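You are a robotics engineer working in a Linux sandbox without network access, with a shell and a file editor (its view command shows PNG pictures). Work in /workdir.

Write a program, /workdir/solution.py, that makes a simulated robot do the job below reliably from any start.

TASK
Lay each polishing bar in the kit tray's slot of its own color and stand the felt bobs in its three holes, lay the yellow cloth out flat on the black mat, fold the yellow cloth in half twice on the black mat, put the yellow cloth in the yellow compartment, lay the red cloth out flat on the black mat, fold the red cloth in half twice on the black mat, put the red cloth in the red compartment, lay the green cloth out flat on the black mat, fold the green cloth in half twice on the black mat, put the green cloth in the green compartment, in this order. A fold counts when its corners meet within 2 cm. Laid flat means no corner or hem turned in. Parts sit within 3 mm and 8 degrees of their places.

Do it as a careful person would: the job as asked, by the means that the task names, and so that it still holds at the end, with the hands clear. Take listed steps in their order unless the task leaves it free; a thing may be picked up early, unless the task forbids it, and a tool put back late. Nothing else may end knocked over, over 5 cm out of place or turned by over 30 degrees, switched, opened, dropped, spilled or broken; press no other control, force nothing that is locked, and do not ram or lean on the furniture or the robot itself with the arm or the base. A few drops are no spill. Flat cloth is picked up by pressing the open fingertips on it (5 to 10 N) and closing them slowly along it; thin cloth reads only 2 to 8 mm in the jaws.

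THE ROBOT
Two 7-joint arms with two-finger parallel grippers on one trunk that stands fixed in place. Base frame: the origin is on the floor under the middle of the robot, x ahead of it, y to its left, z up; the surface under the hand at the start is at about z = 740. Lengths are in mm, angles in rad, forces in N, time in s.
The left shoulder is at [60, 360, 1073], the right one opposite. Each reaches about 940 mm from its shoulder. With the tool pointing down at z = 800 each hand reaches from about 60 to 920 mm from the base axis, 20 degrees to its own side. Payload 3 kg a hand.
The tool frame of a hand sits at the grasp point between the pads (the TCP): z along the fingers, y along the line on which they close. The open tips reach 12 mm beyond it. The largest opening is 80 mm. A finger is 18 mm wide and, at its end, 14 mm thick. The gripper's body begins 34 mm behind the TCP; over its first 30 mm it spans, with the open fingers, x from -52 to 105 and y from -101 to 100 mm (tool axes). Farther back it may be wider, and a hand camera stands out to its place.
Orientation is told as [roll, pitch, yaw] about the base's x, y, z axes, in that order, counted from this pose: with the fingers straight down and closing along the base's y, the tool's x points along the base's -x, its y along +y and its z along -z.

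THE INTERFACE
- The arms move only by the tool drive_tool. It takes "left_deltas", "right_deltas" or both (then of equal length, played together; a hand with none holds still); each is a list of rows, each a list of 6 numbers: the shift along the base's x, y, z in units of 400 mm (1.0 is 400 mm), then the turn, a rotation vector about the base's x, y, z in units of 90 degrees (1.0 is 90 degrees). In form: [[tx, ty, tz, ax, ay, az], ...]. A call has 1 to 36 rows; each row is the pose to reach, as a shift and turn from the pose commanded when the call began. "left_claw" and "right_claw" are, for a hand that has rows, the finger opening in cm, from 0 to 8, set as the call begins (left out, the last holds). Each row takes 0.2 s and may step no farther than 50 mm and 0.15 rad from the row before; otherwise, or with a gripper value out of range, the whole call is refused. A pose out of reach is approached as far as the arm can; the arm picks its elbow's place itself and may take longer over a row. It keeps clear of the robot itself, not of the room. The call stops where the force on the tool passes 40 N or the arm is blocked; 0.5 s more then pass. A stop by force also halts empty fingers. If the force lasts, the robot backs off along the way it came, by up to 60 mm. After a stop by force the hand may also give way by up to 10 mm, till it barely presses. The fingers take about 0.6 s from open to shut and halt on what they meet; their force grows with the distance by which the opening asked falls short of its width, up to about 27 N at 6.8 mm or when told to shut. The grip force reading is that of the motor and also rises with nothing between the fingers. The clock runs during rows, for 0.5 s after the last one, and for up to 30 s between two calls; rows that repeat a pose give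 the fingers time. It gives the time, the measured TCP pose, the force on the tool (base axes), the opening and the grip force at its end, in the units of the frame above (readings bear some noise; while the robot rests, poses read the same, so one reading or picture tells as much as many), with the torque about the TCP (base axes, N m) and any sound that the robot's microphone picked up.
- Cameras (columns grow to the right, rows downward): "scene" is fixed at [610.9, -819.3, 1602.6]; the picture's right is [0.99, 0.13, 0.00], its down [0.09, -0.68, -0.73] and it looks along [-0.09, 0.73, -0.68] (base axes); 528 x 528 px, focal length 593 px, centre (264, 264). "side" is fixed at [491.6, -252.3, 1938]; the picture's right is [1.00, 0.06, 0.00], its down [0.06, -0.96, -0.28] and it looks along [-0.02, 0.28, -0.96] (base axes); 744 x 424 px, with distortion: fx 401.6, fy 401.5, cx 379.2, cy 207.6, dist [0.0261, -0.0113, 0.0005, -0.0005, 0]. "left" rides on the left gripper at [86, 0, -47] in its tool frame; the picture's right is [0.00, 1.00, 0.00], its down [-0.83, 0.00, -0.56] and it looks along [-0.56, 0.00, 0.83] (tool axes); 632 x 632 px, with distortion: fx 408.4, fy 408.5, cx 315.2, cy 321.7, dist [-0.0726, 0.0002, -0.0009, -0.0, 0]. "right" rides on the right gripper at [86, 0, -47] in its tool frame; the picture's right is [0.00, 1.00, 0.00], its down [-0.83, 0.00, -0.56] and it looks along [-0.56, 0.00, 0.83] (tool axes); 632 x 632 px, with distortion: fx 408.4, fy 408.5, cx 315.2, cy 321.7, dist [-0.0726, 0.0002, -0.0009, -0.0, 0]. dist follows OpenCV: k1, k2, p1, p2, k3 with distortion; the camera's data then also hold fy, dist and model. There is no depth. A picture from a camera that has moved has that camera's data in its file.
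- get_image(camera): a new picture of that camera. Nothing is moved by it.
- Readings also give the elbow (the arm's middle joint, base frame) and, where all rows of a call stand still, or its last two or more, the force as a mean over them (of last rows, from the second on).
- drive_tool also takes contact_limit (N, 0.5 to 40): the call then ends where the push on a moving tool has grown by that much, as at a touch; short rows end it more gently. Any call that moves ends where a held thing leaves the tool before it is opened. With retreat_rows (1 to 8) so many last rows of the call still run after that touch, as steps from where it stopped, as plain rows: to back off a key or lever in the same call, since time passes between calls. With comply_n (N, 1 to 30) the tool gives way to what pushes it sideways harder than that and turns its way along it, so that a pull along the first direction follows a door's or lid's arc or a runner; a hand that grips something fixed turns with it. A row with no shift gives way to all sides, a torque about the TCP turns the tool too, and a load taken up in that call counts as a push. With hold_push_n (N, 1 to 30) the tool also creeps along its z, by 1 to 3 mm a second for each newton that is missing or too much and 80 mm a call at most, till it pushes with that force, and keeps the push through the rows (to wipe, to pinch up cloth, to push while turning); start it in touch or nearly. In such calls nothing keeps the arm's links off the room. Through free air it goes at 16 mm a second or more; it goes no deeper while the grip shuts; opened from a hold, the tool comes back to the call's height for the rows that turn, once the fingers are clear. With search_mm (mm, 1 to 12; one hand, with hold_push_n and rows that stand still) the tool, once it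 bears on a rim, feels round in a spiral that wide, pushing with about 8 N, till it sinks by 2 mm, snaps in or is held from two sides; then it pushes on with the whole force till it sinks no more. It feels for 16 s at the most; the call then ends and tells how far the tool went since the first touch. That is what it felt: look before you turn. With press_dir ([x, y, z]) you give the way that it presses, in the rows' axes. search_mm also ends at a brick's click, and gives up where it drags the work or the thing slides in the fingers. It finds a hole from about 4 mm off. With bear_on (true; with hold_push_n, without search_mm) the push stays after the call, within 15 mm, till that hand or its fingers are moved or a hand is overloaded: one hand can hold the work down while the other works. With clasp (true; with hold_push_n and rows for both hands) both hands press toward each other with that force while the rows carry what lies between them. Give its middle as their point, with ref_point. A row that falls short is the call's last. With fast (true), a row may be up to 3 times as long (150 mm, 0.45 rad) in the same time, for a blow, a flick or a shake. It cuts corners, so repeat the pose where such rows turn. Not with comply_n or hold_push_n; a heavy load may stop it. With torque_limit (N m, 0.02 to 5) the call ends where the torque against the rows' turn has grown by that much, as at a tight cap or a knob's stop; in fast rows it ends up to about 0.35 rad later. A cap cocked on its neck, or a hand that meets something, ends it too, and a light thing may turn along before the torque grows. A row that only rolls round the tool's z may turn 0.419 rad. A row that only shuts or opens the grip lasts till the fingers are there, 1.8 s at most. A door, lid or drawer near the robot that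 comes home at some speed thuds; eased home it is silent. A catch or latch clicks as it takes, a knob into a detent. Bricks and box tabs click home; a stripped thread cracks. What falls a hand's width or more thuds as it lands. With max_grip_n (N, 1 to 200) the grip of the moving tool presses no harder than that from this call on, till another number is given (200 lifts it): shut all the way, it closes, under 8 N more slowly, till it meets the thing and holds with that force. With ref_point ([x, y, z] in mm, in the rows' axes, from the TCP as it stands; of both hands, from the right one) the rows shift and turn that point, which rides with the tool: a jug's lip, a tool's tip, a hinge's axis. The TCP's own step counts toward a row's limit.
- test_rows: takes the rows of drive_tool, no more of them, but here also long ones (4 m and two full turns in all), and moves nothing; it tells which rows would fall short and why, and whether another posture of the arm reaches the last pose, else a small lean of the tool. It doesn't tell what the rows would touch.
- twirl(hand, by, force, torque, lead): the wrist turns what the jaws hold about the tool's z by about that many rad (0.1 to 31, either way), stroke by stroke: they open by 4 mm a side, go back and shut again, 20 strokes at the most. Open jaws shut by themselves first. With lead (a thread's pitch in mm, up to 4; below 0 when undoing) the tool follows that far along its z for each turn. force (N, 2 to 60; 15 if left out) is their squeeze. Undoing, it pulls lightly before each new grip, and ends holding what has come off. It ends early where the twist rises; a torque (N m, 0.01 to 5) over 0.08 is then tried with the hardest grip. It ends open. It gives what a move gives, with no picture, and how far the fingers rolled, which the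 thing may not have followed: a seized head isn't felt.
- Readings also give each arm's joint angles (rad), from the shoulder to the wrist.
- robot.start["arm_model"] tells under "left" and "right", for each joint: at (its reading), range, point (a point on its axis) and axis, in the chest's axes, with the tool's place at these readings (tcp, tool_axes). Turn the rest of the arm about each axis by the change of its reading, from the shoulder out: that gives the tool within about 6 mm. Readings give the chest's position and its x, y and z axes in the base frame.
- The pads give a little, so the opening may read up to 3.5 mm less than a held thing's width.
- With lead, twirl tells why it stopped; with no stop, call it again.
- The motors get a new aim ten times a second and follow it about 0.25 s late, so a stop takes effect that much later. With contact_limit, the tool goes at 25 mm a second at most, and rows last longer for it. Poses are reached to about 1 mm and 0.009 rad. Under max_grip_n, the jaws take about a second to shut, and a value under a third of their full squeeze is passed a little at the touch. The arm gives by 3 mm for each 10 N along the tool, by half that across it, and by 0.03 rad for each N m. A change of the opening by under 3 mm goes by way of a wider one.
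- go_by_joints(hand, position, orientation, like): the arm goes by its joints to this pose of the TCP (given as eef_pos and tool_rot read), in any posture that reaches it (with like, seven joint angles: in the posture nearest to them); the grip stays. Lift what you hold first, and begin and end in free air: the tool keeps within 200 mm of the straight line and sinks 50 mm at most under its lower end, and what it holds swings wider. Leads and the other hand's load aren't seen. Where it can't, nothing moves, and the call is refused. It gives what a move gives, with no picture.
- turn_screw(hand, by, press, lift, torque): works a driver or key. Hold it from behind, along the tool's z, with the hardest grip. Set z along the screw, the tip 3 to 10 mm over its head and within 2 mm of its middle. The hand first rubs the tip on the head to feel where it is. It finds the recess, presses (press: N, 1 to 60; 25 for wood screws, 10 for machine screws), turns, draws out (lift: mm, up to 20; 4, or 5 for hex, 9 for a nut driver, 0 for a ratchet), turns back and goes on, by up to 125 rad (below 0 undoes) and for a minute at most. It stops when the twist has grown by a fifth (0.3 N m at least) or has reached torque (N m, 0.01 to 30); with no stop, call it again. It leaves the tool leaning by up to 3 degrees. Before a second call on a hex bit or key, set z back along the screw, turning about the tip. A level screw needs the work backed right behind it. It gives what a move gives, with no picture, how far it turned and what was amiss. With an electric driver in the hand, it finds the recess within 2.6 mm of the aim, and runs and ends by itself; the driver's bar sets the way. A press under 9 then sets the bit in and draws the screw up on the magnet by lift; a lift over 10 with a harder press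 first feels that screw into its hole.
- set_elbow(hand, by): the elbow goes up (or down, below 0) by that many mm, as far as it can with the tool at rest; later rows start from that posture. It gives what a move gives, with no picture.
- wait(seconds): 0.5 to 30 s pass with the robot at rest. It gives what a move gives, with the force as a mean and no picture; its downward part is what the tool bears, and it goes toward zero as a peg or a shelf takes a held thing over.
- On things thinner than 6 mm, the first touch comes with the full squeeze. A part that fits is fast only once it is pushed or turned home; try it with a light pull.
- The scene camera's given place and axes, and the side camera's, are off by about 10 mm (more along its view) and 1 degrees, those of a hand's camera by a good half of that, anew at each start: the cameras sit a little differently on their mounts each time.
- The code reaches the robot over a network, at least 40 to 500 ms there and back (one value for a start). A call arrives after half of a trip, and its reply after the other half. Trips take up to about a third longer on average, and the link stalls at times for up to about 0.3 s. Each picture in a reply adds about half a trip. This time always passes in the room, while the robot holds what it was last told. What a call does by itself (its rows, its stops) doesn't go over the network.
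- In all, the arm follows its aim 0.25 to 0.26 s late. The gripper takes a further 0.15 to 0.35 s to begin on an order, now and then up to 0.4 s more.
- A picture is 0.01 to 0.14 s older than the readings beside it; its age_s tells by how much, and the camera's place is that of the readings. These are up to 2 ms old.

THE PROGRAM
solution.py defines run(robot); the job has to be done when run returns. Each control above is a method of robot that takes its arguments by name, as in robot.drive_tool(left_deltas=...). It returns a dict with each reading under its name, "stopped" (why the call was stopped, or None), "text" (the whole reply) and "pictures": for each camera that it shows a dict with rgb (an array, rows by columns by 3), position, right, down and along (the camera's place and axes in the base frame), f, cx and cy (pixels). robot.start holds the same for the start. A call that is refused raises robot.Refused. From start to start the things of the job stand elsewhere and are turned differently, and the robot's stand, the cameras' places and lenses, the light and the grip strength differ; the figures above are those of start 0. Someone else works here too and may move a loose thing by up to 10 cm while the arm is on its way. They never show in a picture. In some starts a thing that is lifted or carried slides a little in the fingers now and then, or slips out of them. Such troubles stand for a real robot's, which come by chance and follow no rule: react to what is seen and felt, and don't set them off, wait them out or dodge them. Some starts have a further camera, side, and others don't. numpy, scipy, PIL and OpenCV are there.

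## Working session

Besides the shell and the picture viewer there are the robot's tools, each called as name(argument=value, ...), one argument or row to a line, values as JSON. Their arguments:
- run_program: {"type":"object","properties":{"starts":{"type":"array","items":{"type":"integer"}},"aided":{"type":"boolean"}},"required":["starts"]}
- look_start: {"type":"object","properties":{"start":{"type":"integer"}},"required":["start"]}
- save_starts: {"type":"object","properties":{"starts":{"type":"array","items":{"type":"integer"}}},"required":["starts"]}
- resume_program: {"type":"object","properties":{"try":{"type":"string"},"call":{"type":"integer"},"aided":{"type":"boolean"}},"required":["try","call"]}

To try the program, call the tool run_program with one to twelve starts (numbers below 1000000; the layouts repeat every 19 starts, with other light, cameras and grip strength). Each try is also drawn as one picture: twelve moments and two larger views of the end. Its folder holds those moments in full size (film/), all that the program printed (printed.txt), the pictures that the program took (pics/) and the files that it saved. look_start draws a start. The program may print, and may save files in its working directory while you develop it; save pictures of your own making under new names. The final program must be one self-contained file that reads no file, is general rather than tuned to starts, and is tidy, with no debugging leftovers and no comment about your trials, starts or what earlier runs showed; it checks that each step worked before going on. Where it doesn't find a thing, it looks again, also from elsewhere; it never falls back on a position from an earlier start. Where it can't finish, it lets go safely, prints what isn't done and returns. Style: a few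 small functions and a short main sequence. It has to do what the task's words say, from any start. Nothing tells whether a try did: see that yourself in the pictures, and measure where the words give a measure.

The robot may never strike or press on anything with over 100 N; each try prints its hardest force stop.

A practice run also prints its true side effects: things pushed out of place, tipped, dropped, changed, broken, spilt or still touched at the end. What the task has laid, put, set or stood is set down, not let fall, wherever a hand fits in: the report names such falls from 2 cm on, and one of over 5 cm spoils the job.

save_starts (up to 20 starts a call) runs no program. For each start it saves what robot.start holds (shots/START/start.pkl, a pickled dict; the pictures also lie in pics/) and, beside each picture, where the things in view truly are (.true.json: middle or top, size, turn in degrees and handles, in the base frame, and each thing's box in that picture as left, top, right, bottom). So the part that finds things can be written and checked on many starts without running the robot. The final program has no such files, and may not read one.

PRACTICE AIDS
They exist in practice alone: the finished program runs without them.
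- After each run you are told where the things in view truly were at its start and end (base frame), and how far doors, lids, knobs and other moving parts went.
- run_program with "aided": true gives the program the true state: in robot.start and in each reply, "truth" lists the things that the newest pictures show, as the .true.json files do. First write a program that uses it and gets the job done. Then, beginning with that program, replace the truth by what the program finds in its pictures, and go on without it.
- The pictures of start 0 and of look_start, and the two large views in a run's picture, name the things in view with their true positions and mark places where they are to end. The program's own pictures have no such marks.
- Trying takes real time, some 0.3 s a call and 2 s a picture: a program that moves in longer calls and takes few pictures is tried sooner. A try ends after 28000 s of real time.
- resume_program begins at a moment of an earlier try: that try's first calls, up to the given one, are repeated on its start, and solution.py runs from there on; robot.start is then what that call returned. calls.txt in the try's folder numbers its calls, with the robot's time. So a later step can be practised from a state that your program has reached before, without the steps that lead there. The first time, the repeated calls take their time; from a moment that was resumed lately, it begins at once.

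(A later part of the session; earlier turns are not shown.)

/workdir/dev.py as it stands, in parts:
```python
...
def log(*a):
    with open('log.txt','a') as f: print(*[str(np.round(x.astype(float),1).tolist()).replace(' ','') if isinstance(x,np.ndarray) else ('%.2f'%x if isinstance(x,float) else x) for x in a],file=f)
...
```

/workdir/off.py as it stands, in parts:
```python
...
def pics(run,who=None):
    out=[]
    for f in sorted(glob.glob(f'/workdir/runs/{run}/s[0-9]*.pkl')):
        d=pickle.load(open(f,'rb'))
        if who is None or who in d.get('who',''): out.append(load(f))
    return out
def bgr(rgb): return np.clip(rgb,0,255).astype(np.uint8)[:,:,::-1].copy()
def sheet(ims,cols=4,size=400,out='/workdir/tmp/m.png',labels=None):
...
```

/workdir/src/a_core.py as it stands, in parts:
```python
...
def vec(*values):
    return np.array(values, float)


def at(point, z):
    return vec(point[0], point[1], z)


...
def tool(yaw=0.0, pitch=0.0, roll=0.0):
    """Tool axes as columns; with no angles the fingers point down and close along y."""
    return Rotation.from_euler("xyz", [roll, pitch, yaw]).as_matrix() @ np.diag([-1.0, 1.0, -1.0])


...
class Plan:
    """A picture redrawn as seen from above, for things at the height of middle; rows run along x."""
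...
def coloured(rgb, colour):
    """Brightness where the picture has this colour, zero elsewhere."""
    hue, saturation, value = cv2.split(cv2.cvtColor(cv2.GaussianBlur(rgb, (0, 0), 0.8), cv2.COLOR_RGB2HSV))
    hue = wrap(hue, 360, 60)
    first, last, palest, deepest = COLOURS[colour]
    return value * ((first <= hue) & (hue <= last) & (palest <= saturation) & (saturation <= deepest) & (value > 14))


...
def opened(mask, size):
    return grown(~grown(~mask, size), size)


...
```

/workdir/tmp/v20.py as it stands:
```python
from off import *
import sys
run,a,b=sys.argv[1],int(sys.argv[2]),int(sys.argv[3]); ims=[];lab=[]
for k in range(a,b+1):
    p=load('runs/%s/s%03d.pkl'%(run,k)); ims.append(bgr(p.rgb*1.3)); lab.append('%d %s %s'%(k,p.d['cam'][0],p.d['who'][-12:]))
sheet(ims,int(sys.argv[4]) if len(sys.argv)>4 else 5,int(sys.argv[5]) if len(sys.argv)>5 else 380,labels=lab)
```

```bash
cd /workdir && for r in 38 39 41 43; do echo == $r; grep -B9 -E "TROUBLE" runs/013_start$r/log.txt | cut -c1-230 | grep -v "pic " | head -24; done
```

```text
== 38
CLOTH area 0.48 [387.7,159.7,745.3] 254.30 186.65 -1.06 [24, 69, 90, 202]
NEXT 177.57
t133 spread/open_up/pinch n8 l[479.8,127.1,834.6] F[0,0,0] w39.8 g0 
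t135 spread/open_up/pinch n4 l[480.6,124.0,763.0] F[0,0,0] w39.8 g0 
t136 spread/open_up/pinch n4 l[480.8,124.1,756.4] F[-9,5,22] w39.5 g0 
t142 spread/open_up/pinch n1 l[480.4,123.8,756.6] F[1,0,2] w0.8 g0 
t144 spread/open_up/pinch n3 l[480.7,124.4,788.9] F[0,-1,0] w0.6 g0 
TROUBLE the fingers missed the corner
== 39
CLOTH area 0.84 [466.0,151.1,745.9] 246.70 228.06 1.51 [12, 30, 43, 49]
t167 spread/pinch n8 l[556.9,253.4,835.7] F[0,-1,1] w40.5 g0 r[544.8,38.7,831.2] F[1,0,1] w39.8 g0 
t168 spread/pinch n4 l[546.8,254.6,759.8] F[0,0,1] w40.5 g0 r[545.5,34.5,762.5] F[0,0,0] w39.8 g0 
t170 spread/pinch n4 l[547.3,254.3,757.0] F[-1,1,7] w40.3 g0 r[545.8,34.7,756.4] F[-3,-3,9] w39.8 g0 
t173 spread/pinch n1 l[547.7,254.2,756.7] F[1,0,7] w0.0 g21 r[546.4,34.9,756.7] F[0,0,6] w2.4 g27 
t174 spread/pinch n3 l[546.8,255.6,789.2] F[0,0,0] w0.0 g21 r[545.8,34.1,788.1] F[0,0,-1] w2.4 g27 
TROUBLE missed
--
CLOTH area 0.83 [491.3,131.1,745.9] 258.08 220.65 -1.55 [24, 33, 48, 52]
t225 spread/pinch n8 l[407.1,242.3,832.1] F[0,0,1] w39.5 g0 r[415.4,18.8,833.8] F[0,0,0] w39.9 g0 
t227 spread/pinch n4 l[408.1,243.8,762.1] F[0,0,0] w39.5 g0 r[412.8,16.4,760.9] F[-1,-1,-1] w39.9 g0 
t229 spread/pinch n4 l[407.9,244.3,756.9] F[0,2,7] w39.5 g0 r[412.9,16.9,757.3] F[-1,-1,5] w40.1 g0 
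t232 spread/pinch n1 l[407.4,244.0,757.1] F[0,0,2] w1.8 g27 r[413.0,17.7,757.3] F[-2,0,6] w0.0 g21 
t234 spread/pinch n3 l[408.3,245.0,791.5] F[0,0,0] w1.8 g27 r[413.8,16.6,789.7] F[0,0,0] w0.0 g22 
TROUBLE missed
== 41
CLOTH area 0.79 [484.7,146.4,745.6] 248.93 225.26 1.47 [21, 22, 43, 86]
t185 spread/pinch n8 l[432.8,261.1,833.7] F[0,-1,0] w40.1 g0 r[391.2,46.2,833.3] F[0,0,0] w39.6 g0 
t186 spread/pinch n4 l[431.1,261.4,762.5] F[0,0,0] w40.1 g0 r[391.5,45.9,761.0] F[0,-1,0] w39.6 g0 
t188 spread/pinch n4 l[430.9,261.0,757.1] F[3,0,1] w40.1 g0 r[391.0,46.0,756.7] F[1,0,-1] w39.6 g0 stopped in row 4 (left hand): the force on the tool passed its limit at 40 N (the readings are from 
t190 spread/pinch n4 l[431.2,260.9,756.6] F[-4,2,18] w40.2 g0 r[391.0,46.1,756.5] F[-1,0,3] w39.6 g0 
t196 spread/pinch n1 l[430.9,261.2,757.1] F[-1,0,1] w0.5 g0 r[391.1,46.5,756.6] F[1,0,3] w2.4 g6 
t197 spread/pinch n3 l[430.9,260.3,789.7] F[0,1,-1] w0.5 g0 r[391.1,45.9,789.8] F[0,0,1] w2.4 g5 
TROUBLE missed
--
CLOTH area 0.57 [481.3,132.5,745.6] 251.37 186.46 -1.54 [13, 76, 87, 143]
t211 spread/open_up/take_over n12 r[429.4,-429.0,1060.5] F[-1,0,0] w80.2 g0 
t214 spread/open_up/pinch n12 l[530.4,26.5,834.3] F[1,0,0] w40.4 g0 
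t216 spread/open_up/pinch n4 l[529.3,27.7,762.0] F[-1,0,0] w40.4 g0 
t218 spread/open_up/pinch n4 l[529.8,27.5,757.5] F[-1,0,4] w40.4 g0 
t224 spread/open_up/pinch n1 l[529.4,27.2,757.5] F[0,-1,4] w0.9 g0 
t225 spread/open_up/pinch n3 l[528.8,27.5,789.5] F[0,0,0] w0.8 g0 
TROUBLE the fingers missed the cloth
--
CLOTH area 0.57 [481.9,132.5,745.6] 251.76 187.14 -1.54 [14, 83, 88, 140]
t240 spread/open_up/take_over n12 r[430.2,-429.0,1060.4] F[1,0,0] w80.2 g0 
t244 spread/open_up/pinch n12 l[540.1,30.4,833.9] F[0,0,0] w39.5 g0 
t245 spread/open_up/pinch n4 l[542.7,29.7,761.7] F[1,1,0] w39.5 g0 
t247 spread/open_up/pinch n4 l[543.0,29.8,757.5] F[-1,1,7] w39.7 g0 
t249 spread/open_up/pinch n1 l[542.5,29.5,757.4] F[-1,-1,4] w0.1 g21 
== 43
CLOTH area 0.47 [385.3,158.7,744.9] 237.73 201.99 -0.93 [60, 84, 130, 196, 209]
NEXT 178.91
t116 spread/open_up/pinch n8 l[483.6,124.9,831.1] F[0,0,-1] w40.1 g0 
t118 spread/open_up/pinch n4 l[483.8,127.3,762.0] F[0,1,0] w40.1 g0 
t119 spread/open_up/pinch n4 l[483.7,127.2,756.9] F[-1,0,2] w40.0 g0 
t125 spread/open_up/pinch n1 l[483.8,127.4,756.9] F[0,1,6] w1.8 g0 
t126 spread/open_up/pinch n3 l[482.9,127.4,790.1] F[0,0,0] w0.0 g31 
TROUBLE the fingers missed the corner
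--
CLOTH area 0.61 [414.1,165.4,744.9] 238.20 218.52 -1.05 [40, 42, 47, 176]
NEXT 218.42
t321 spread/open_up/pinch n9 l[528.4,136.3,835.1] F[0,0,0] w39.8 g0 
t322 spread/open_up/pinch n4 l[529.0,138.5,761.1] F[0,1,0] w39.8 g0 
t324 spread/open_up/pinch n4 l[528.9,138.2,756.5] F[-6,3,14] w40.0 g0 
t329 spread/open_up/pinch n1 l[529.1,138.2,756.5] F[-2,2,8] w0.8 g1 
t331 spread/open_up/pinch n3 l[528.2,138.6,788.3] F[0,1,0] w0.3 g0 
TROUBLE the fingers missed the corner
--
t343 spread/pinch n7 l[413.1,284.5,834.9] F[0,0,0] w40.4 g0 r[536.2,116.4,832.2] F[-1,0,-1] w39.6 g0 
t344 spread/pinch n4 l[413.6,282.8,759.3] F[0,0,0] w40.4 g0 r[535.2,114.3,761.4] F[1,-1,0] w39.6 g0 
t346 spread/pinch n4 l[413.4,282.0,757.1] F[2,-1,1] w40.4 g0 r[535.3,114.5,756.8] F[-1,0,0] w39.6 g0 stopped in row 4 (left hand): the force on the tool passed its limit at 40 N (the readings are from 
t348 spread/pinch n4 l[413.7,281.9,756.3] F[-4,3,25] w40.6 g1 r[535.2,114.7,756.6] F[-1,-2,6] w39.6 g0 
t349 spread/pinch n1 l[413.7,282.0,756.5] F[2,3,10] w17.2 g0 r[535.5,115.0,756.5] F[0,0,2] w10.7 g0 stopped in row 1 (left hand): the force on the tool passed its limit at 40 N (the readings are from 
t350 spread/pinch n1 l[413.5,282.4,756.8] F[0,0,1] w0.0 g30 r[535.1,114.5,756.8] F[0,-1,1] w0.0 g0 
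```

```bash
cd /workdir && cat > tmp/p1.py <<'E'
import glob,re
for f in sorted(glob.glob('/workdir/runs/013_*/log.txt')):
    L=[l.rstrip() for l in open(f) if l.startswith('t') and re.match(r't\d+ \S*pinch n',l)]
    # group
    G=[];last=None
    for l in L:
        t=int(l.split()[0][1:]); n=l.split()[2]
        if n not in('n1','n3','n4') or not G: G.append([])
        G[-1].append(l)
    for g in G:
        s=''
        t0=None
        for l in g[1:]:
            t=int(l.split()[0][1:]); 
            hs=re.findall(r'([lr])\[([^\]]*)\] F\[([^\]]*)\] w(\S+) g(\S+)',l)
            if t0 is not None:
                s+=' | %s %ds '%(l.split()[2],t-t0)+' '.join('%s z%s F%s w%s g%s'%(h,p.split(',')[2][1:],F.split(',')[2],w,gg) for h,p,F,w,gg in hs)+(' STOP' if 'stopped' in l else '')
            t0=t
        print(f[-10:-8],g[0].split()[0],s)
E
python3 tmp/p1.py | cut -c1-250 | head -70
```

```text
38 t55  | n4 2s l z55.1 F3 w39.9 g0 | n1 3s l z55.5 F5 w2.6 g42 | n3 1s l z88.8 F-1 w2.5 g42
38 t133  | n4 1s l z56.4 F22 w39.5 g0 | n1 6s l z56.6 F2 w0.8 g0 | n3 2s l z88.9 F0 w0.6 g0
38 t164  | n4 2s l z57.2 F4 w39.7 g0 | n1 6s l z57.4 F5 w3.9 g15 | n3 1s l z88.9 F0 w3.5 g12
38 t271  | n4 2s l z56.6 F11 w40.2 g0 | n1 3s l z56.6 F8 w1.8 g42 | n3 1s l z88.9 F0 w1.8 g42
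38 t304  | n4 1s l z57.2 F7 w40.1 g0 r z56.5 F7 w39.4 g0 | n1 6s l z59.2 F6 w2.3 g17 r z56.7 F6 w2.1 g5 | n3 2s l z90.3 F0 w2.2 g16 r z88.5 F1 w2.4 g6
38 t341  | n4 2s l z56.5 F9 w39.2 g0 r z56.9 F6 w39.7 g0 | n1 1s l z57.2 F6 w1.4 g42 r z57.1 F6 w1.9 g42 | n3 2s l z88.9 F-1 w1.4 g42 r z88.0 F-1 w1.9 g42
38 t375  | n4 2s l z57.1 F6 w39.7 g0 r z57.2 F7 w40.1 g0 | n1 2s l z57.3 F5 w1.8 g42 r z57.2 F4 w1.7 g42 | n3 1s l z89.3 F1 w1.8 g42 r z88.5 F0 w1.7 g42
39 t53  | n4 2s l z54.4 F2 w40.0 g0 | n1 2s l z54.3 F8 w1.6 g27 | n3 2s l z86.0 F0 w1.6 g27
39 t128 
39 t131  | n1 6s l z56.9 F6 w2.5 g4 | n3 1s l z88.6 F0 w2.5 g4
39 t167  | n4 2s l z57.0 F7 w40.3 g0 r z56.4 F9 w39.8 g0 | n1 3s l z56.7 F7 w0.0 g21 r z56.7 F6 w2.4 g27 | n3 1s l z89.2 F0 w0.0 g21 r z88.1 F-1 w2.4 g27
39 t188  | n4 1s l z56.8 F4 w39.9 g0 r z56.6 F3 w39.9 g0 | n1 4s l z57.2 F1 w2.5 g4 r z56.7 F1 w2.1 g27 STOP | n1 1s l z56.8 F2 w2.5 g4 r z56.7 F0 w2.1 g27 | n3 2s l z92.4 F0 w2.5 g3 r z92.2 F0 w2.1 g27
39 t225  | n4 2s l z56.9 F7 w39.5 g0 r z57.3 F5 w40.1 g0 | n1 3s l z57.1 F2 w1.8 g27 r z57.3 F6 w0.0 g21 | n3 2s l z91.5 F0 w1.8 g27 r z89.7 F0 w0.0 g22
39 t248 
39 t250  | n1 5s l z56.7 F6 w2.5 g3 r z56.6 F7 w3.2 g4 | n3 2s l z88.3 F0 w1.9 g27 r z88.3 F1 w2.1 g28
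39 t286  | n4 2s l z56.8 F2 w39.8 g0 r z56.7 F10 w40.1 g0 | n1 6s l z57.6 F0 w2.3 g6 r z56.8 F1 w1.8 g27 STOP | n1 1s l z56.8 F1 w2.3 g6 r z56.9 F1 w1.8 g27 | n3 1s l z91.0 F0 w2.3 g6 r z92.0 F0 w1.8 g27
39 t323  | n4 2s l z58.0 F1 w70.5 g1 r z58.2 F1 w70.0 g0 STOP | n4 2s l z57.6 F2 w60.4 g0 r z58.2 F0 w70.0 g0 STOP | n4 2s l z58.5 F0 w69.8 g0 r z58.2 F0 w69.9 g0 STOP | n1 3s l z57.9 F0 w15.5 g0 r z57.9 F2 w15.7 g0 STOP | n1 1s l z57.8 F1 w3.5 g4 r 
39 t350  | n4 2s l z57.6 F1 w69.6 g0 r z57.7 F1 w69.7 g0 STOP | n4 2s l z57.1 F10 w69.5 g0 r z57.2 F9 w69.2 g0 | n1 4s l z56.8 F0 w20.8 g0 r z57.8 F0 w33.6 g0 STOP | n1 1s l z56.9 F1 w2.0 g27 r z57.6 F3 w2.6 g21 | n3 1s l z92.7 F0 w2.2 g27 r z92.7 F-
39 t372  | n4 2s l z57.2 F29 w39.6 g0 r z56.4 F13 w40.6 g0 | n1 2s l z57.3 F0 w0.2 g21 r z56.6 F1 w0.6 g0 STOP | n1 1s l z57.8 F-1 w0.2 g21 r z56.6 F0 w0.0 g21 | n3 2s l z92.7 F-1 w0.2 g21 r z90.9 F0 w0.0 g22
39 t391  | n4 1s l z58.0 F12 w39.6 g0 r z56.4 F8 w39.8 g0 | n1 2s l z57.0 F8 w0.0 g19 r z57.1 F8 w0.3 g21 | n3 2s l z86.8 F0 w0.0 g19 r z84.8 F0 w0.3 g21
39 t414 
39 t416  | n4 3s l z57.5 F0 w50.0 g0 r z57.8 F1 w50.0 g0 STOP | n4 3s l z57.7 F2 w50.0 g0 r z57.9 F0 w50.0 g0 STOP | n1 2s l z57.5 F3 w3.6 g4 r z58.1 F2 w3.8 g4 STOP | n1 1s l z57.8 F2 w3.6 g4 r z58.0 F1 w3.8 g4 | n3 2s l z91.5 F1 w3.6 g4 r z91.3 F0 
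39 t451  | n4 1s r z57.1 F6 w39.4 g0 | n1 2s r z57.3 F6 w2.0 g27 | n3 2s r z87.9 F0 w2.0 g27
40 t47  | n4 2s l z54.5 F4 w39.8 g0 | n1 5s l z54.5 F6 w3.3 g8 | n3 2s l z86.5 F0 w3.3 g7
40 t141  | n4 2s l z57.4 F6 w40.2 g1 | n1 2s l z58.8 F9 w3.5 g34 | n3 1s l z91.2 F0 w2.0 g34
40 t175  | n4 2s l z57.6 F7 w40.1 g1 | n1 2s l z57.6 F5 w9.7 g32 | n3 1s l z90.1 F0 w9.3 g31
40 t241  | n4 2s l z57.0 F1 w40.1 g0 | n1 1s l z57.0 F4 w0.2 g25 | n3 2s l z90.1 F1 w0.2 g26
40 t266  | n4 2s l z56.7 F3 w40.2 g0 | n1 2s l z56.5 F2 w2.2 g34 | n3 1s l z90.1 F0 w2.2 g34
40 t335  | n4 1s l z56.5 F3 w39.7 g0 | n1 2s l z56.4 F6 w0.0 g26 | n3 2s l z90.0 F0 w0.0 g26
40 t360  | n4 2s l z56.4 F4 w40.0 g0 | n1 5s l z56.5 F6 w2.8 g15 | n3 2s l z90.1 F0 w2.0 g13
40 t434  | n4 1s l z56.7 F7 w39.5 g0 | n1 3s l z56.5 F9 w1.8 g34 | n3 1s l z88.5 F0 w1.8 g34
40 t470  | n4 1s l z57.0 F7 w40.0 g0 | n1 6s l z57.2 F4 w2.8 g5 | n3 1s l z89.7 F0 w2.5 g4
40 t546  | n4 2s l z57.0 F8 w39.9 g0 | n1 2s l z57.1 F6 w0.1 g27 | n3 2s l z90.0 F0 w0.1 g26
41 t49  | n4 1s l z55.5 F4 w40.2 g0 | n1 6s l z55.4 F8 w3.0 g6 | n3 2s l z86.8 F0 w2.7 g6
41 t125  | n4 1s l z56.5 F18 w39.8 g1 | n1 2s l z56.7 F6 w1.9 g26 | n3 1s l z89.4 F-1 w1.9 g25
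41 t155  | n4 1s l z56.7 F6 w39.9 g0 r z56.6 F9 w39.9 g0 | n1 2s l z57.1 F6 w2.1 g26 r z56.8 F6 w1.8 g26 | n3 1s l z89.5 F-1 w2.1 g26 r z87.9 F-1 w1.8 g26
41 t185  | n4 2s l z57.1 F1 w40.1 g0 r z56.7 F-1 w39.6 g0 STOP | n4 2s l z56.6 F18 w40.2 g0 r z56.5 F3 w39.6 g0 | n1 6s l z57.1 F1 w0.5 g0 r z56.6 F3 w2.4 g6 | n3 1s l z89.7 F-1 w0.5 g0 r z89.8 F1 w2.4 g5
41 t214  | n4 2s l z57.5 F4 w40.4 g0 | n1 6s l z57.5 F4 w0.9 g0 | n3 1s l z89.5 F0 w0.8 g0
41 t244  | n4 2s l z57.5 F7 w39.7 g0 | n1 2s l z57.4 F4 w0.1 g21 | n3 2s l z89.3 F0 w0.1 g20
42 t43  | n4 2s l z53.6 F4 w39.8 g0 | n1 5s l z53.6 F6 w2.4 g5 | n3 1s l z85.2 F0 w2.3 g4
42 t106  | n4 1s l z57.2 F6 w39.7 g0 | n1 5s l z57.4 F5 w3.5 g8 | n3 2s l z89.9 F0 w3.3 g8
42 t141  | n4 1s l z56.6 F9 w40.5 g0 | n1 6s l z56.6 F6 w2.6 g7 | n3 1s l z89.3 F0 w2.9 g7
42 t204  | n4 2s l z56.6 F3 w39.6 g0 | n1 1s l z56.4 F10 w0.0 g25 | n3 1s l z90.0 F0 w0.0 g25
42 t225  | n4 2s l z57.4 F4 w40.1 g0 | n1 5s l z57.7 F3 w1.9 g12 | n3 1s l z91.7 F0 w1.9 g12
42 t290  | n4 2s l z57.2 F9 w39.9 g0 | n1 2s l z57.1 F5 w1.8 g32 | n3 1s l z89.2 F0 w1.8 g32
42 t320  | n4 1s l z56.6 F6 w39.5 g0 | n1 6s l z56.8 F5 w2.5 g6 | n3 1s l z87.6 F0 w2.5 g6
42 t385  | n4 1s l z57.0 F5 w40.3 g0 | n1 6s l z57.2 F4 w2.7 g8 | n3 1s l z89.9 F0 w2.6 g7
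42 t414  | n4 2s l z58.0 F2 w40.4 g0 r z57.0 F2 w40.1 g0 STOP | n4 1s l z56.7 F4 w40.3 g0 r z57.0 F0 w40.1 g0 STOP | n4 2s l z57.0 F2 w40.4 g0 r z56.9 F3 w40.1 g0 | n1 1s l z56.8 F0 w0.9 g0 r z56.8 F2 w2.1 g32 STOP | n1 1s l z56.7 F4 w0.9 g0 r z56.9 
43 t45  | n4 1s l z54.8 F2 w40.0 g0 | n1 6s l z54.5 F6 w3.9 g14 | n3 1s l z86.7 F-1 w3.9 g14
43 t116  | n4 1s l z56.9 F2 w40.0 g0 | n1 6s l z56.9 F6 w1.8 g0 | n3 1s l z90.1 F0 w0.0 g31
43 t143  | n4 1s l z57.5 F4 w39.9 g0 | n1 6s l z57.4 F12 w3.3 g6 | n3 1s l z91.6 F0 w3.1 g5
43 t216  | n4 1s l z56.5 F4 w39.6 g0 | n1 2s l z56.5 F5 w1.7 g39 | n3 1s l z88.1 F0 w1.7 g39
43 t247  | n4 1s l z57.1 F6 w40.1 g0 | n1 6s l z57.2 F5 w3.0 g8 | n3 1s l z89.3 F0 w3.0 g8
43 t321  | n4 2s l z56.5 F14 w40.0 g0 | n1 5s l z56.5 F8 w0.8 g1 | n3 2s l z88.3 F0 w0.3 g0
43 t343  | n4 2s l z57.1 F1 w40.4 g0 r z56.8 F0 w39.6 g0 STOP | n4 2s l z56.3 F25 w40.6 g1 r z56.6 F6 w39.6 g0 | n1 1s l z56.5 F10 w17.2 g0 r z56.5 F2 w10.7 g0 STOP | n1 1s l z56.8 F1 w0.0 g30 r z56.8 F1 w0.0 g0 | n3 2s l z91.4 F0 w0.0 g30 r z90.8 F0
43 t364  | n4 2s l z57.2 F0 w40.0 g0 r z57.0 F0 w40.4 g0 STOP | n4 1s l z57.5 F1 w40.0 g0 r z56.8 F0 w40.4 g1 STOP | n4 2s l z57.0 F2 w40.0 g0 r z56.5 F4 w40.1 g1 | n1 1s l z56.5 F3 w30.3 g0 r z56.6 F2 w20.2 g1 STOP | n1 1s l z56.5 F4 w0.1 g0 r z56.6
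44 t44  | n4 1s l z54.1 F8 w40.1 g0 | n1 6s l z54.2 F5 w2.3 g5 | n3 1s l z86.0 F0 w2.0 g4
44 t112 
44 t114  | n1 6s l z56.5 F8 w0.0 g1 | n3 1s l z89.8 F1 w0.0 g0
44 t138 
44 t139  | n1 1s l z56.9 F2 w0.2 g19 | n3 1s l z91.4 F0 w0.2 g18
44 t160  | n4 2s l z58.0 F1 w40.2 g0 STOP | n4 2s l z56.9 F5 w40.2 g0 | n1 5s l z57.2 F1 w1.6 g0 | n3 2s l z90.4 F0 w0.1 g19
44 t190  | n4 1s l z56.6 F6 w39.9 g0 | n1 6s l z56.9 F5 w6.2 g7 | n3 1s l z88.9 F0 w2.8 g24
44 t258 
44 t259  | n1 2s l z56.5 F11 w0.2 g19 | n3 1s l z89.2 F-1 w0.2 g19
44 t282  | n4 1s l z57.4 F6 w39.7 g0 | n1 2s l z57.3 F6 w1.9 g24 | n3 1s l z89.5 F0 w1.9 g24
44 t346  | n4 1s l z56.9 F2 w39.9 g0 | n1 6s l z56.6 F4 w2.4 g2 | n3 1s l z90.2 F0 w2.4 g3
44 t376  | n4 2s l z57.2 F0 w39.6 g0 r z56.8 F0 w39.4 g0 STOP | n4 1s l z56.6 F4 w39.4 g1 r z56.5 F5 w39.4 g0 | n1 6s l z56.7 F4 w2.2 g3 r z56.8 F10 w0.0 g19 | n3 1s l z90.7 F0 w2.2 g4 r z88.9 F0 w0.0 g19
45 t43  | n4 1s l z55.1 F1 w40.0 g0 | n1 1s l z54.7 F2 w2.5 g41 | n3 2s l z88.2 F0 w2.5 g41
45 t112  | n4 1s l z56.5 F12 w39.9 g1 | n1 6s l z56.6 F3 w2.4 g8 | n3 1s l z90.2 F1 w2.4 g8
```

```bash
cd /workdir && ls runs/013_start38 | head -30; sed -n 60,75p runs/013_start38/calls.txt | cut -c1-300; tail -5 runs/013_start38/printed.txt | cut -c1-400
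```

```text
calls.txt
film
film.png
log.txt
pics
printed.txt
s001.pkl
s002.pkl
s003.pkl
s004.pkl
s005.pkl
s006.pkl
s007.pkl
s008.pkl
s009.pkl
s010.pkl
s011.pkl
s012.pkl
s013.pkl
s014.pkl
s015.pkl
s016.pkl
s017.pkl
s018.pkl
s019.pkl
s020.pkl
s021.pkl
s022.pkl
s023.pkl
s024.pkl
60 124.9 s drive_tool
61 127.1 s drive_tool
62 129.4 s drive_tool
63 129.8 s get_image
64 132.8 s drive_tool
65 134.6 s drive_tool
66 136.2 s drive_tool
67 142.2 s drive_tool
68 143.8 s drive_tool
69 144.2 s get_image
70 147.2 s drive_tool
71 149.0 s drive_tool
72 151.2 s drive_tool
73 153.6 s drive_tool
74 155.7 s drive_tool
75 156.1 s get_image
```

```bash
cd /workdir && cat > tmp/p2.py <<'E'
from off import *
import re,sys
ims=[];lab=[]
want=sys.argv[1]
for f in sorted(glob.glob('/workdir/runs/013_*/log.txt')):
    run=f.split('/')[-2]
    P=pics(run); top=None
    for p in P:
        if p.d['who'].endswith('view_mat'): top=p
        elif p.d['who'].endswith('pinch') and top is not None:
            h=p.d['cam']; st=p.d['state']; w=st[h+'_width']
            if (w<1.0)!=(want=='miss'): continue
            pos=vec(*st[h+'_eef_pos']); ax=tool(*st[h+'_tool_rot'][::-1])
            pl=Plan(top,at(pos,746),70,0.7); im=bgr(pl.rgb*1.4)
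            for s in(-1,1):
                c=[pos+ax[:,1]*s*a+ax[:,0]*b for a,b in((20,-9),(34,-9),(34,9),(20,9))]
                px=np.array([((q-pl.corner)/pl.cell)[[1,0]] for q in c]).astype(np.int32)
                cv2.polylines(im,[px],True,(255,0,255),1)
            ims.append(im[::-1,::-1].copy()); lab.append(run[-2:]+p.path[-8:-4]+' %.1f'%w)
            if want=='miss':
                ims.append(bgr(p.rgb*1.3)[150:550,116:516]); lab.append('')
print(len(ims))
sheet(ims[:60],10,190,labels=lab)
E
./py tmp/p2.py miss
```

```text
66
```

View /workdir/tmp/m.png

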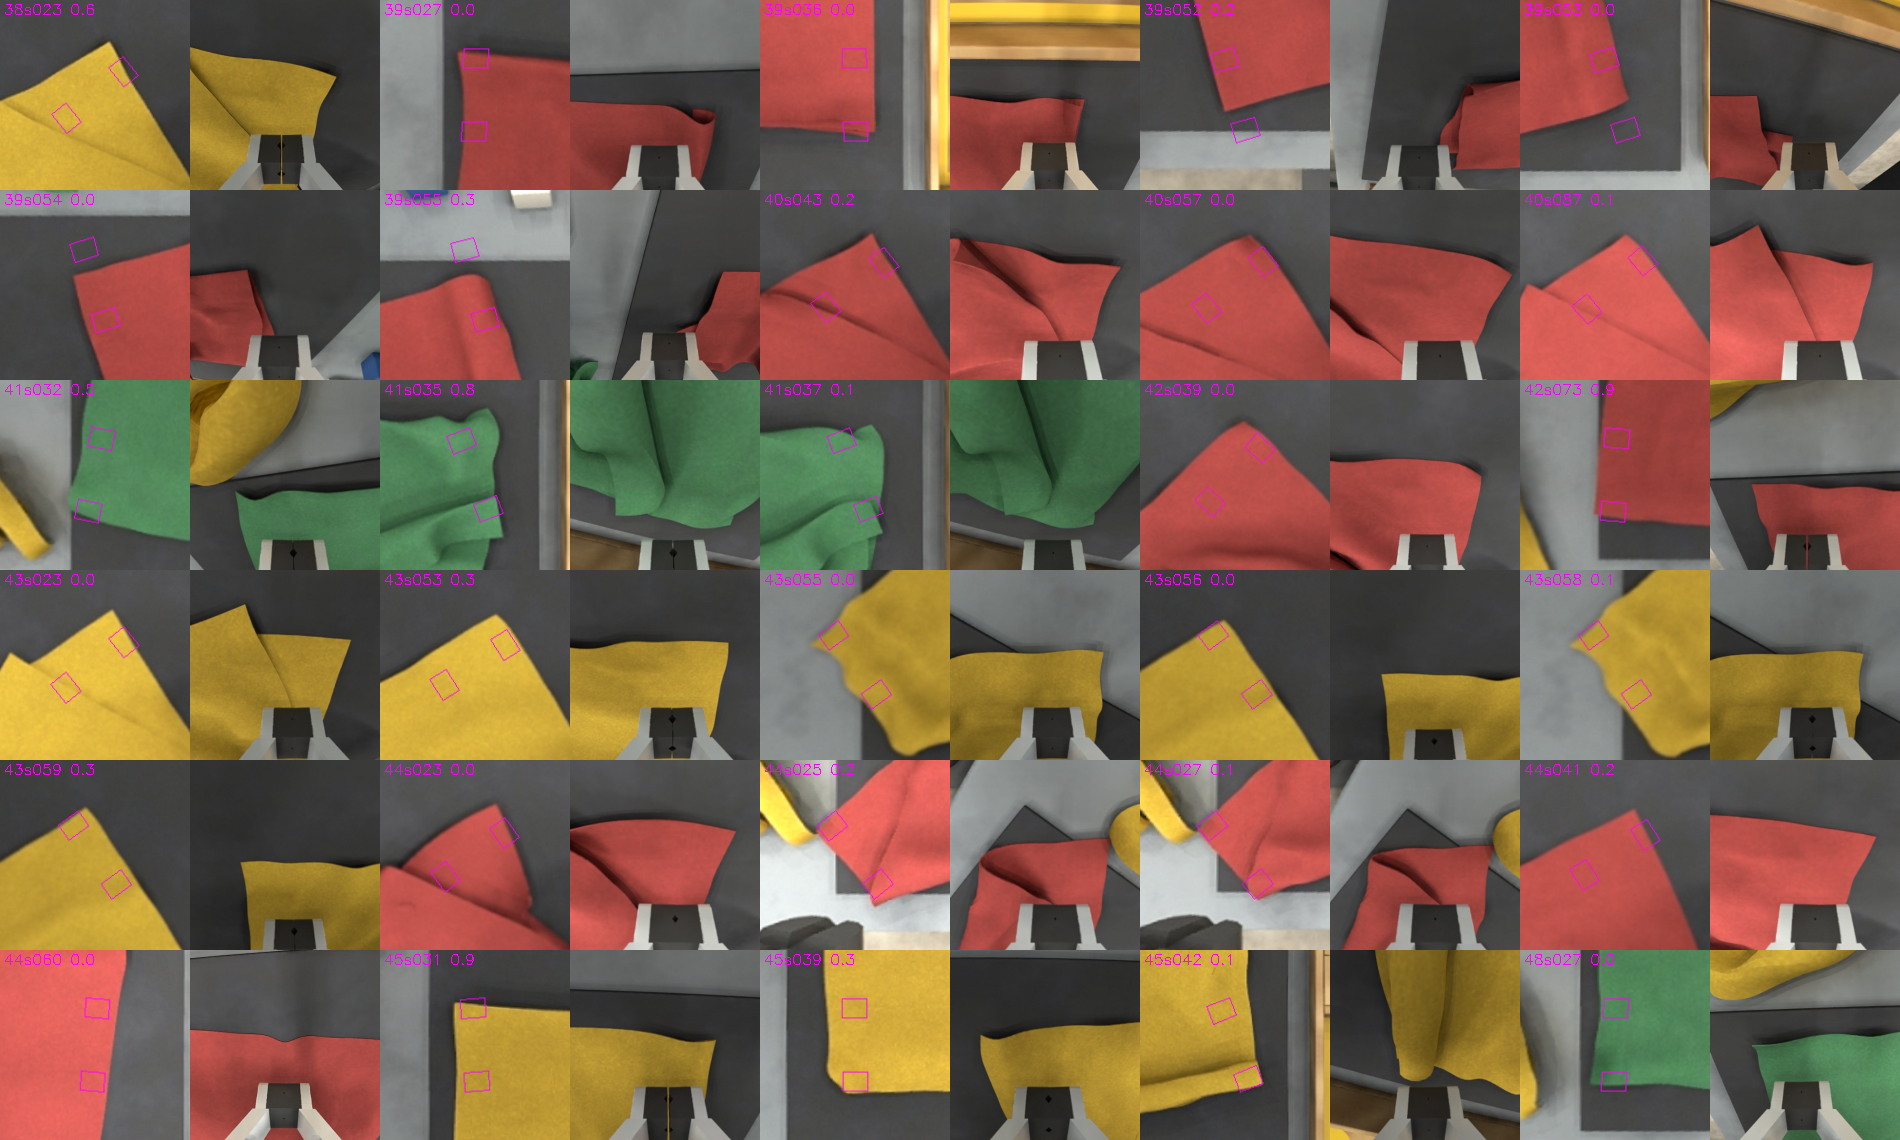

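```bash
cd /workdir && sed -i 's/sheet(ims\[:60\],10,190/sheet(ims[:84],12,160/' tmp/p2.py && ./py tmp/p2.py ok
```

```text
83
```

View /workdir/tmp/m.png

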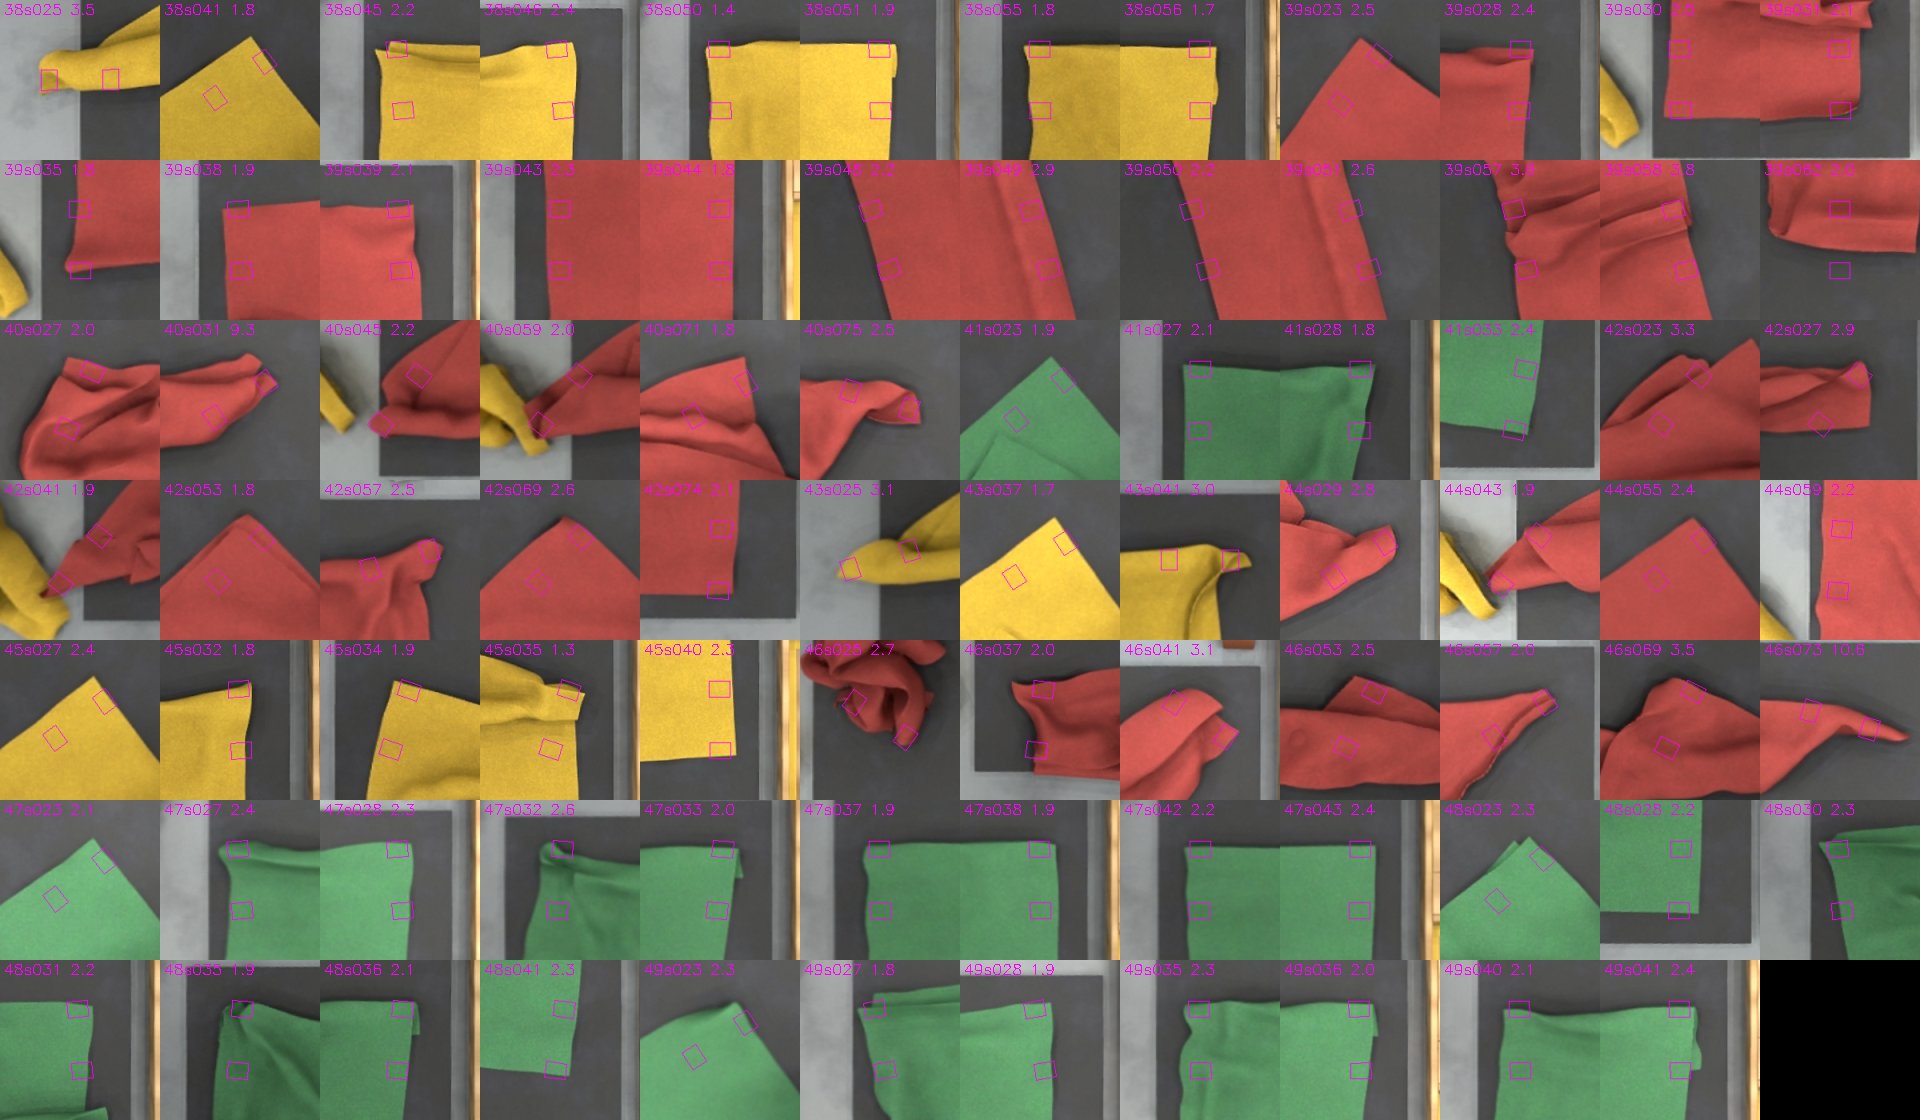

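```bash
cd /workdir && cat > tmp/p3.py <<'E'
from off import *
import re,sys
ims=[];lab=[]
for f in sorted(glob.glob('/workdir/runs/013_*/log.txt')):
    run=f.split('/')[-2]
    P=pics(run); top=None
    for p in P:
        if p.d['who'].endswith('view_mat'): top=p
        elif p.d['who'].endswith('pinch') and top is not None:
            h=p.d['cam']; st=p.d['state']; w=st[h+'_width']
            if w>=1.0: continue
            pos=vec(*st[h+'_eef_pos']); ax=tool(*st[h+'_tool_rot'][::-1])
            pl=Plan(top,at(pos,746),70,0.7); im=bgr(Plan(p,at(pos,746),70,0.7).rgb*1.4)
            m=max([coloured(pl.rgb,c)>0 for c in('red','green','yellow')],key=np.sum)
            cv2.drawContours(im,cv2.findContours(opened(m,5).astype(np.uint8),0,1)[0],-1,(255,255,0),1)
            for s in(-1,1):
                c=[pos+ax[:,1]*s*a+ax[:,0]*b for a,b in((20,-9),(34,-9),(34,9),(20,9))]
                px=np.array([((q-pl.corner)/pl.cell)[[1,0]] for q in c]).astype(np.int32)
                cv2.polylines(im,[px],True,(255,0,255),1)
            ims.append(im[::-1,::-1].copy()); lab.append(run[-2:]+p.path[-8:-4]+' %.1f'%w+' %.0f %.0f'%tuple(1000*np.array(st[h+'_tool_rot'][:2])))
print(len(ims))
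sheet(ims[:60],9,200,labels=lab)
E
./py tmp/p3.py
```

```text
33
```

View /workdir/tmp/m.png

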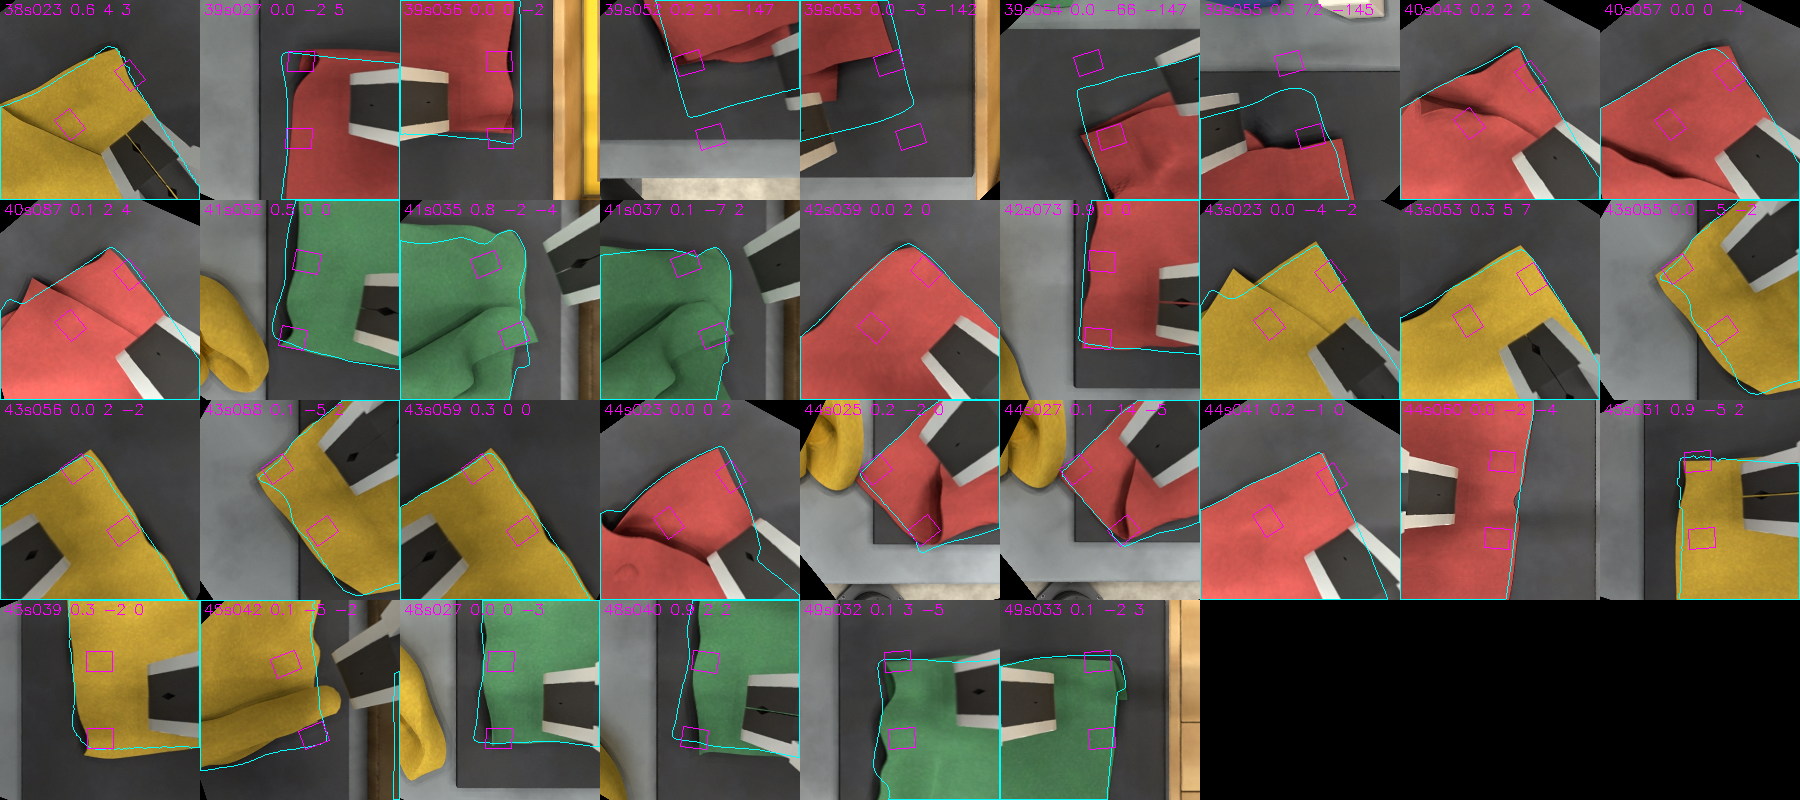

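```bash
cd /workdir && ./py tmp/v20.py 013_start39 43 67 7 275
```

```text
Traceback (most recent call last):
  File "/workdir/tmp/v20.py", line 5, in <module>
    p=load('runs/%s/s%03d.pkl'%(run,k)); ims.append(bgr(p.rgb*1.3)); lab.append('%d %s %s'%(k,p.d['cam'][0],p.d['who'][-12:]))
  File "/workdir/off.py", line 6, in load
    d=pickle.load(open(path,'rb'))
                  ~~~~^^^^^^^^^^^
FileNotFoundError: [Errno 2] No such file or directory: 'runs/013_start39/s063.pkl'
```

View /workdir/tmp/m.png

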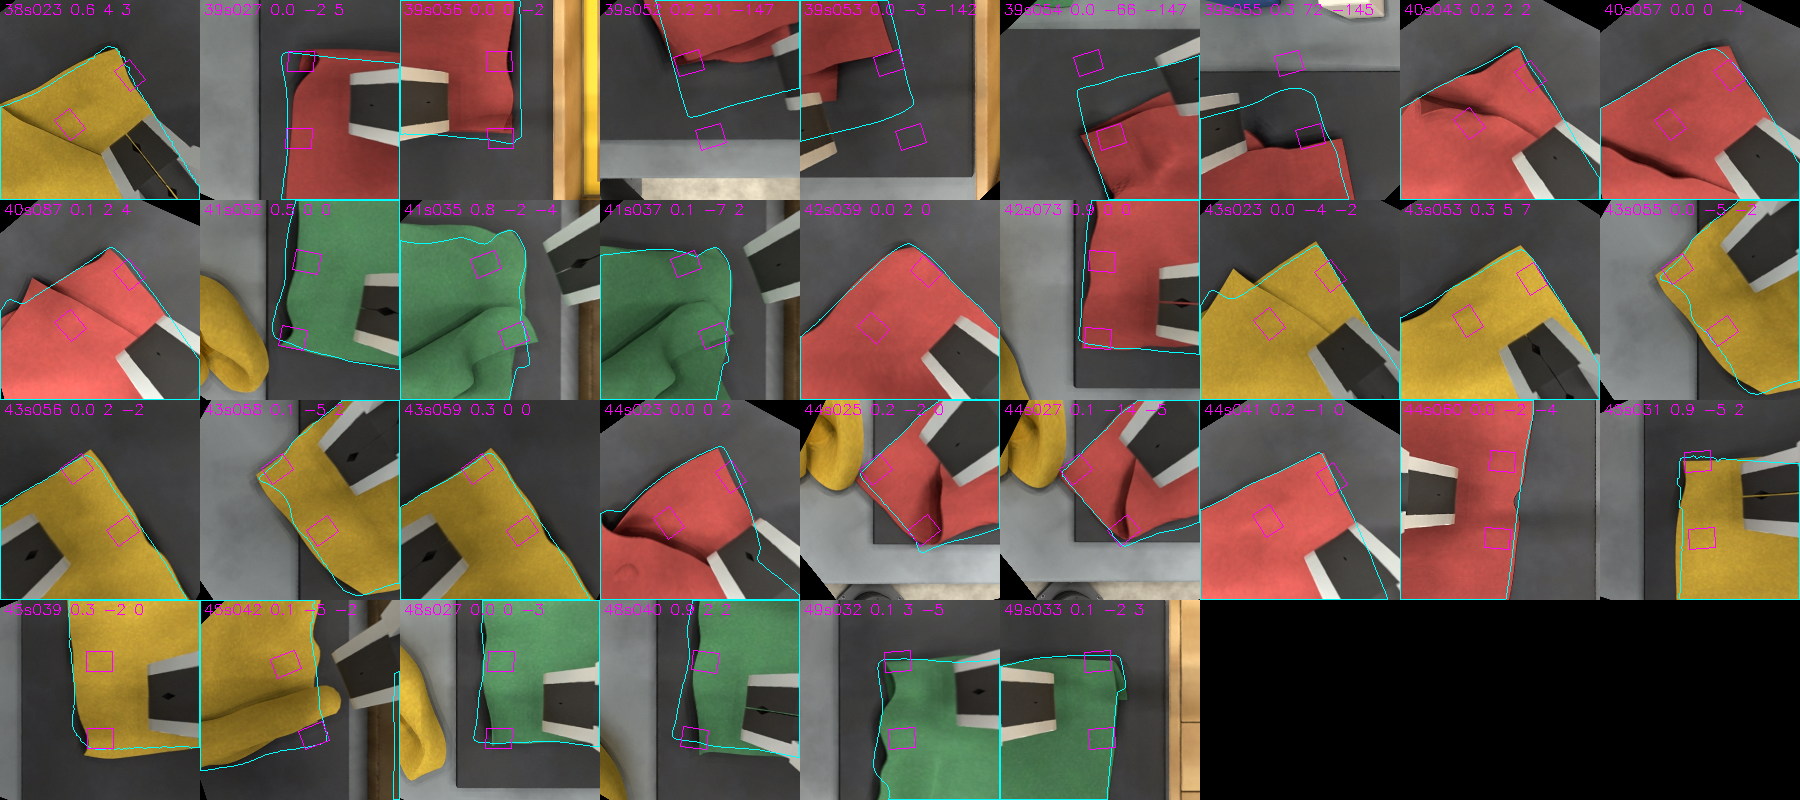

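```bash
cd /workdir && ls runs/013_start39/*.pkl | tail -8; sed -i "s/^for k in range(a,b+1):/for k in [k for k in range(a,b+1) if os.path.exists('runs\/%s\/s%03d.pkl'%(run,k))]:/" tmp/v20.py && ./py tmp/v20.py 013_start39 43 69 7 275
```

```text
runs/013_start39/s055.pkl
runs/013_start39/s056.pkl
runs/013_start39/s057.pkl
runs/013_start39/s058.pkl
runs/013_start39/s059.pkl
runs/013_start39/s060.pkl
runs/013_start39/s061.pkl
runs/013_start39/s062.pkl
```

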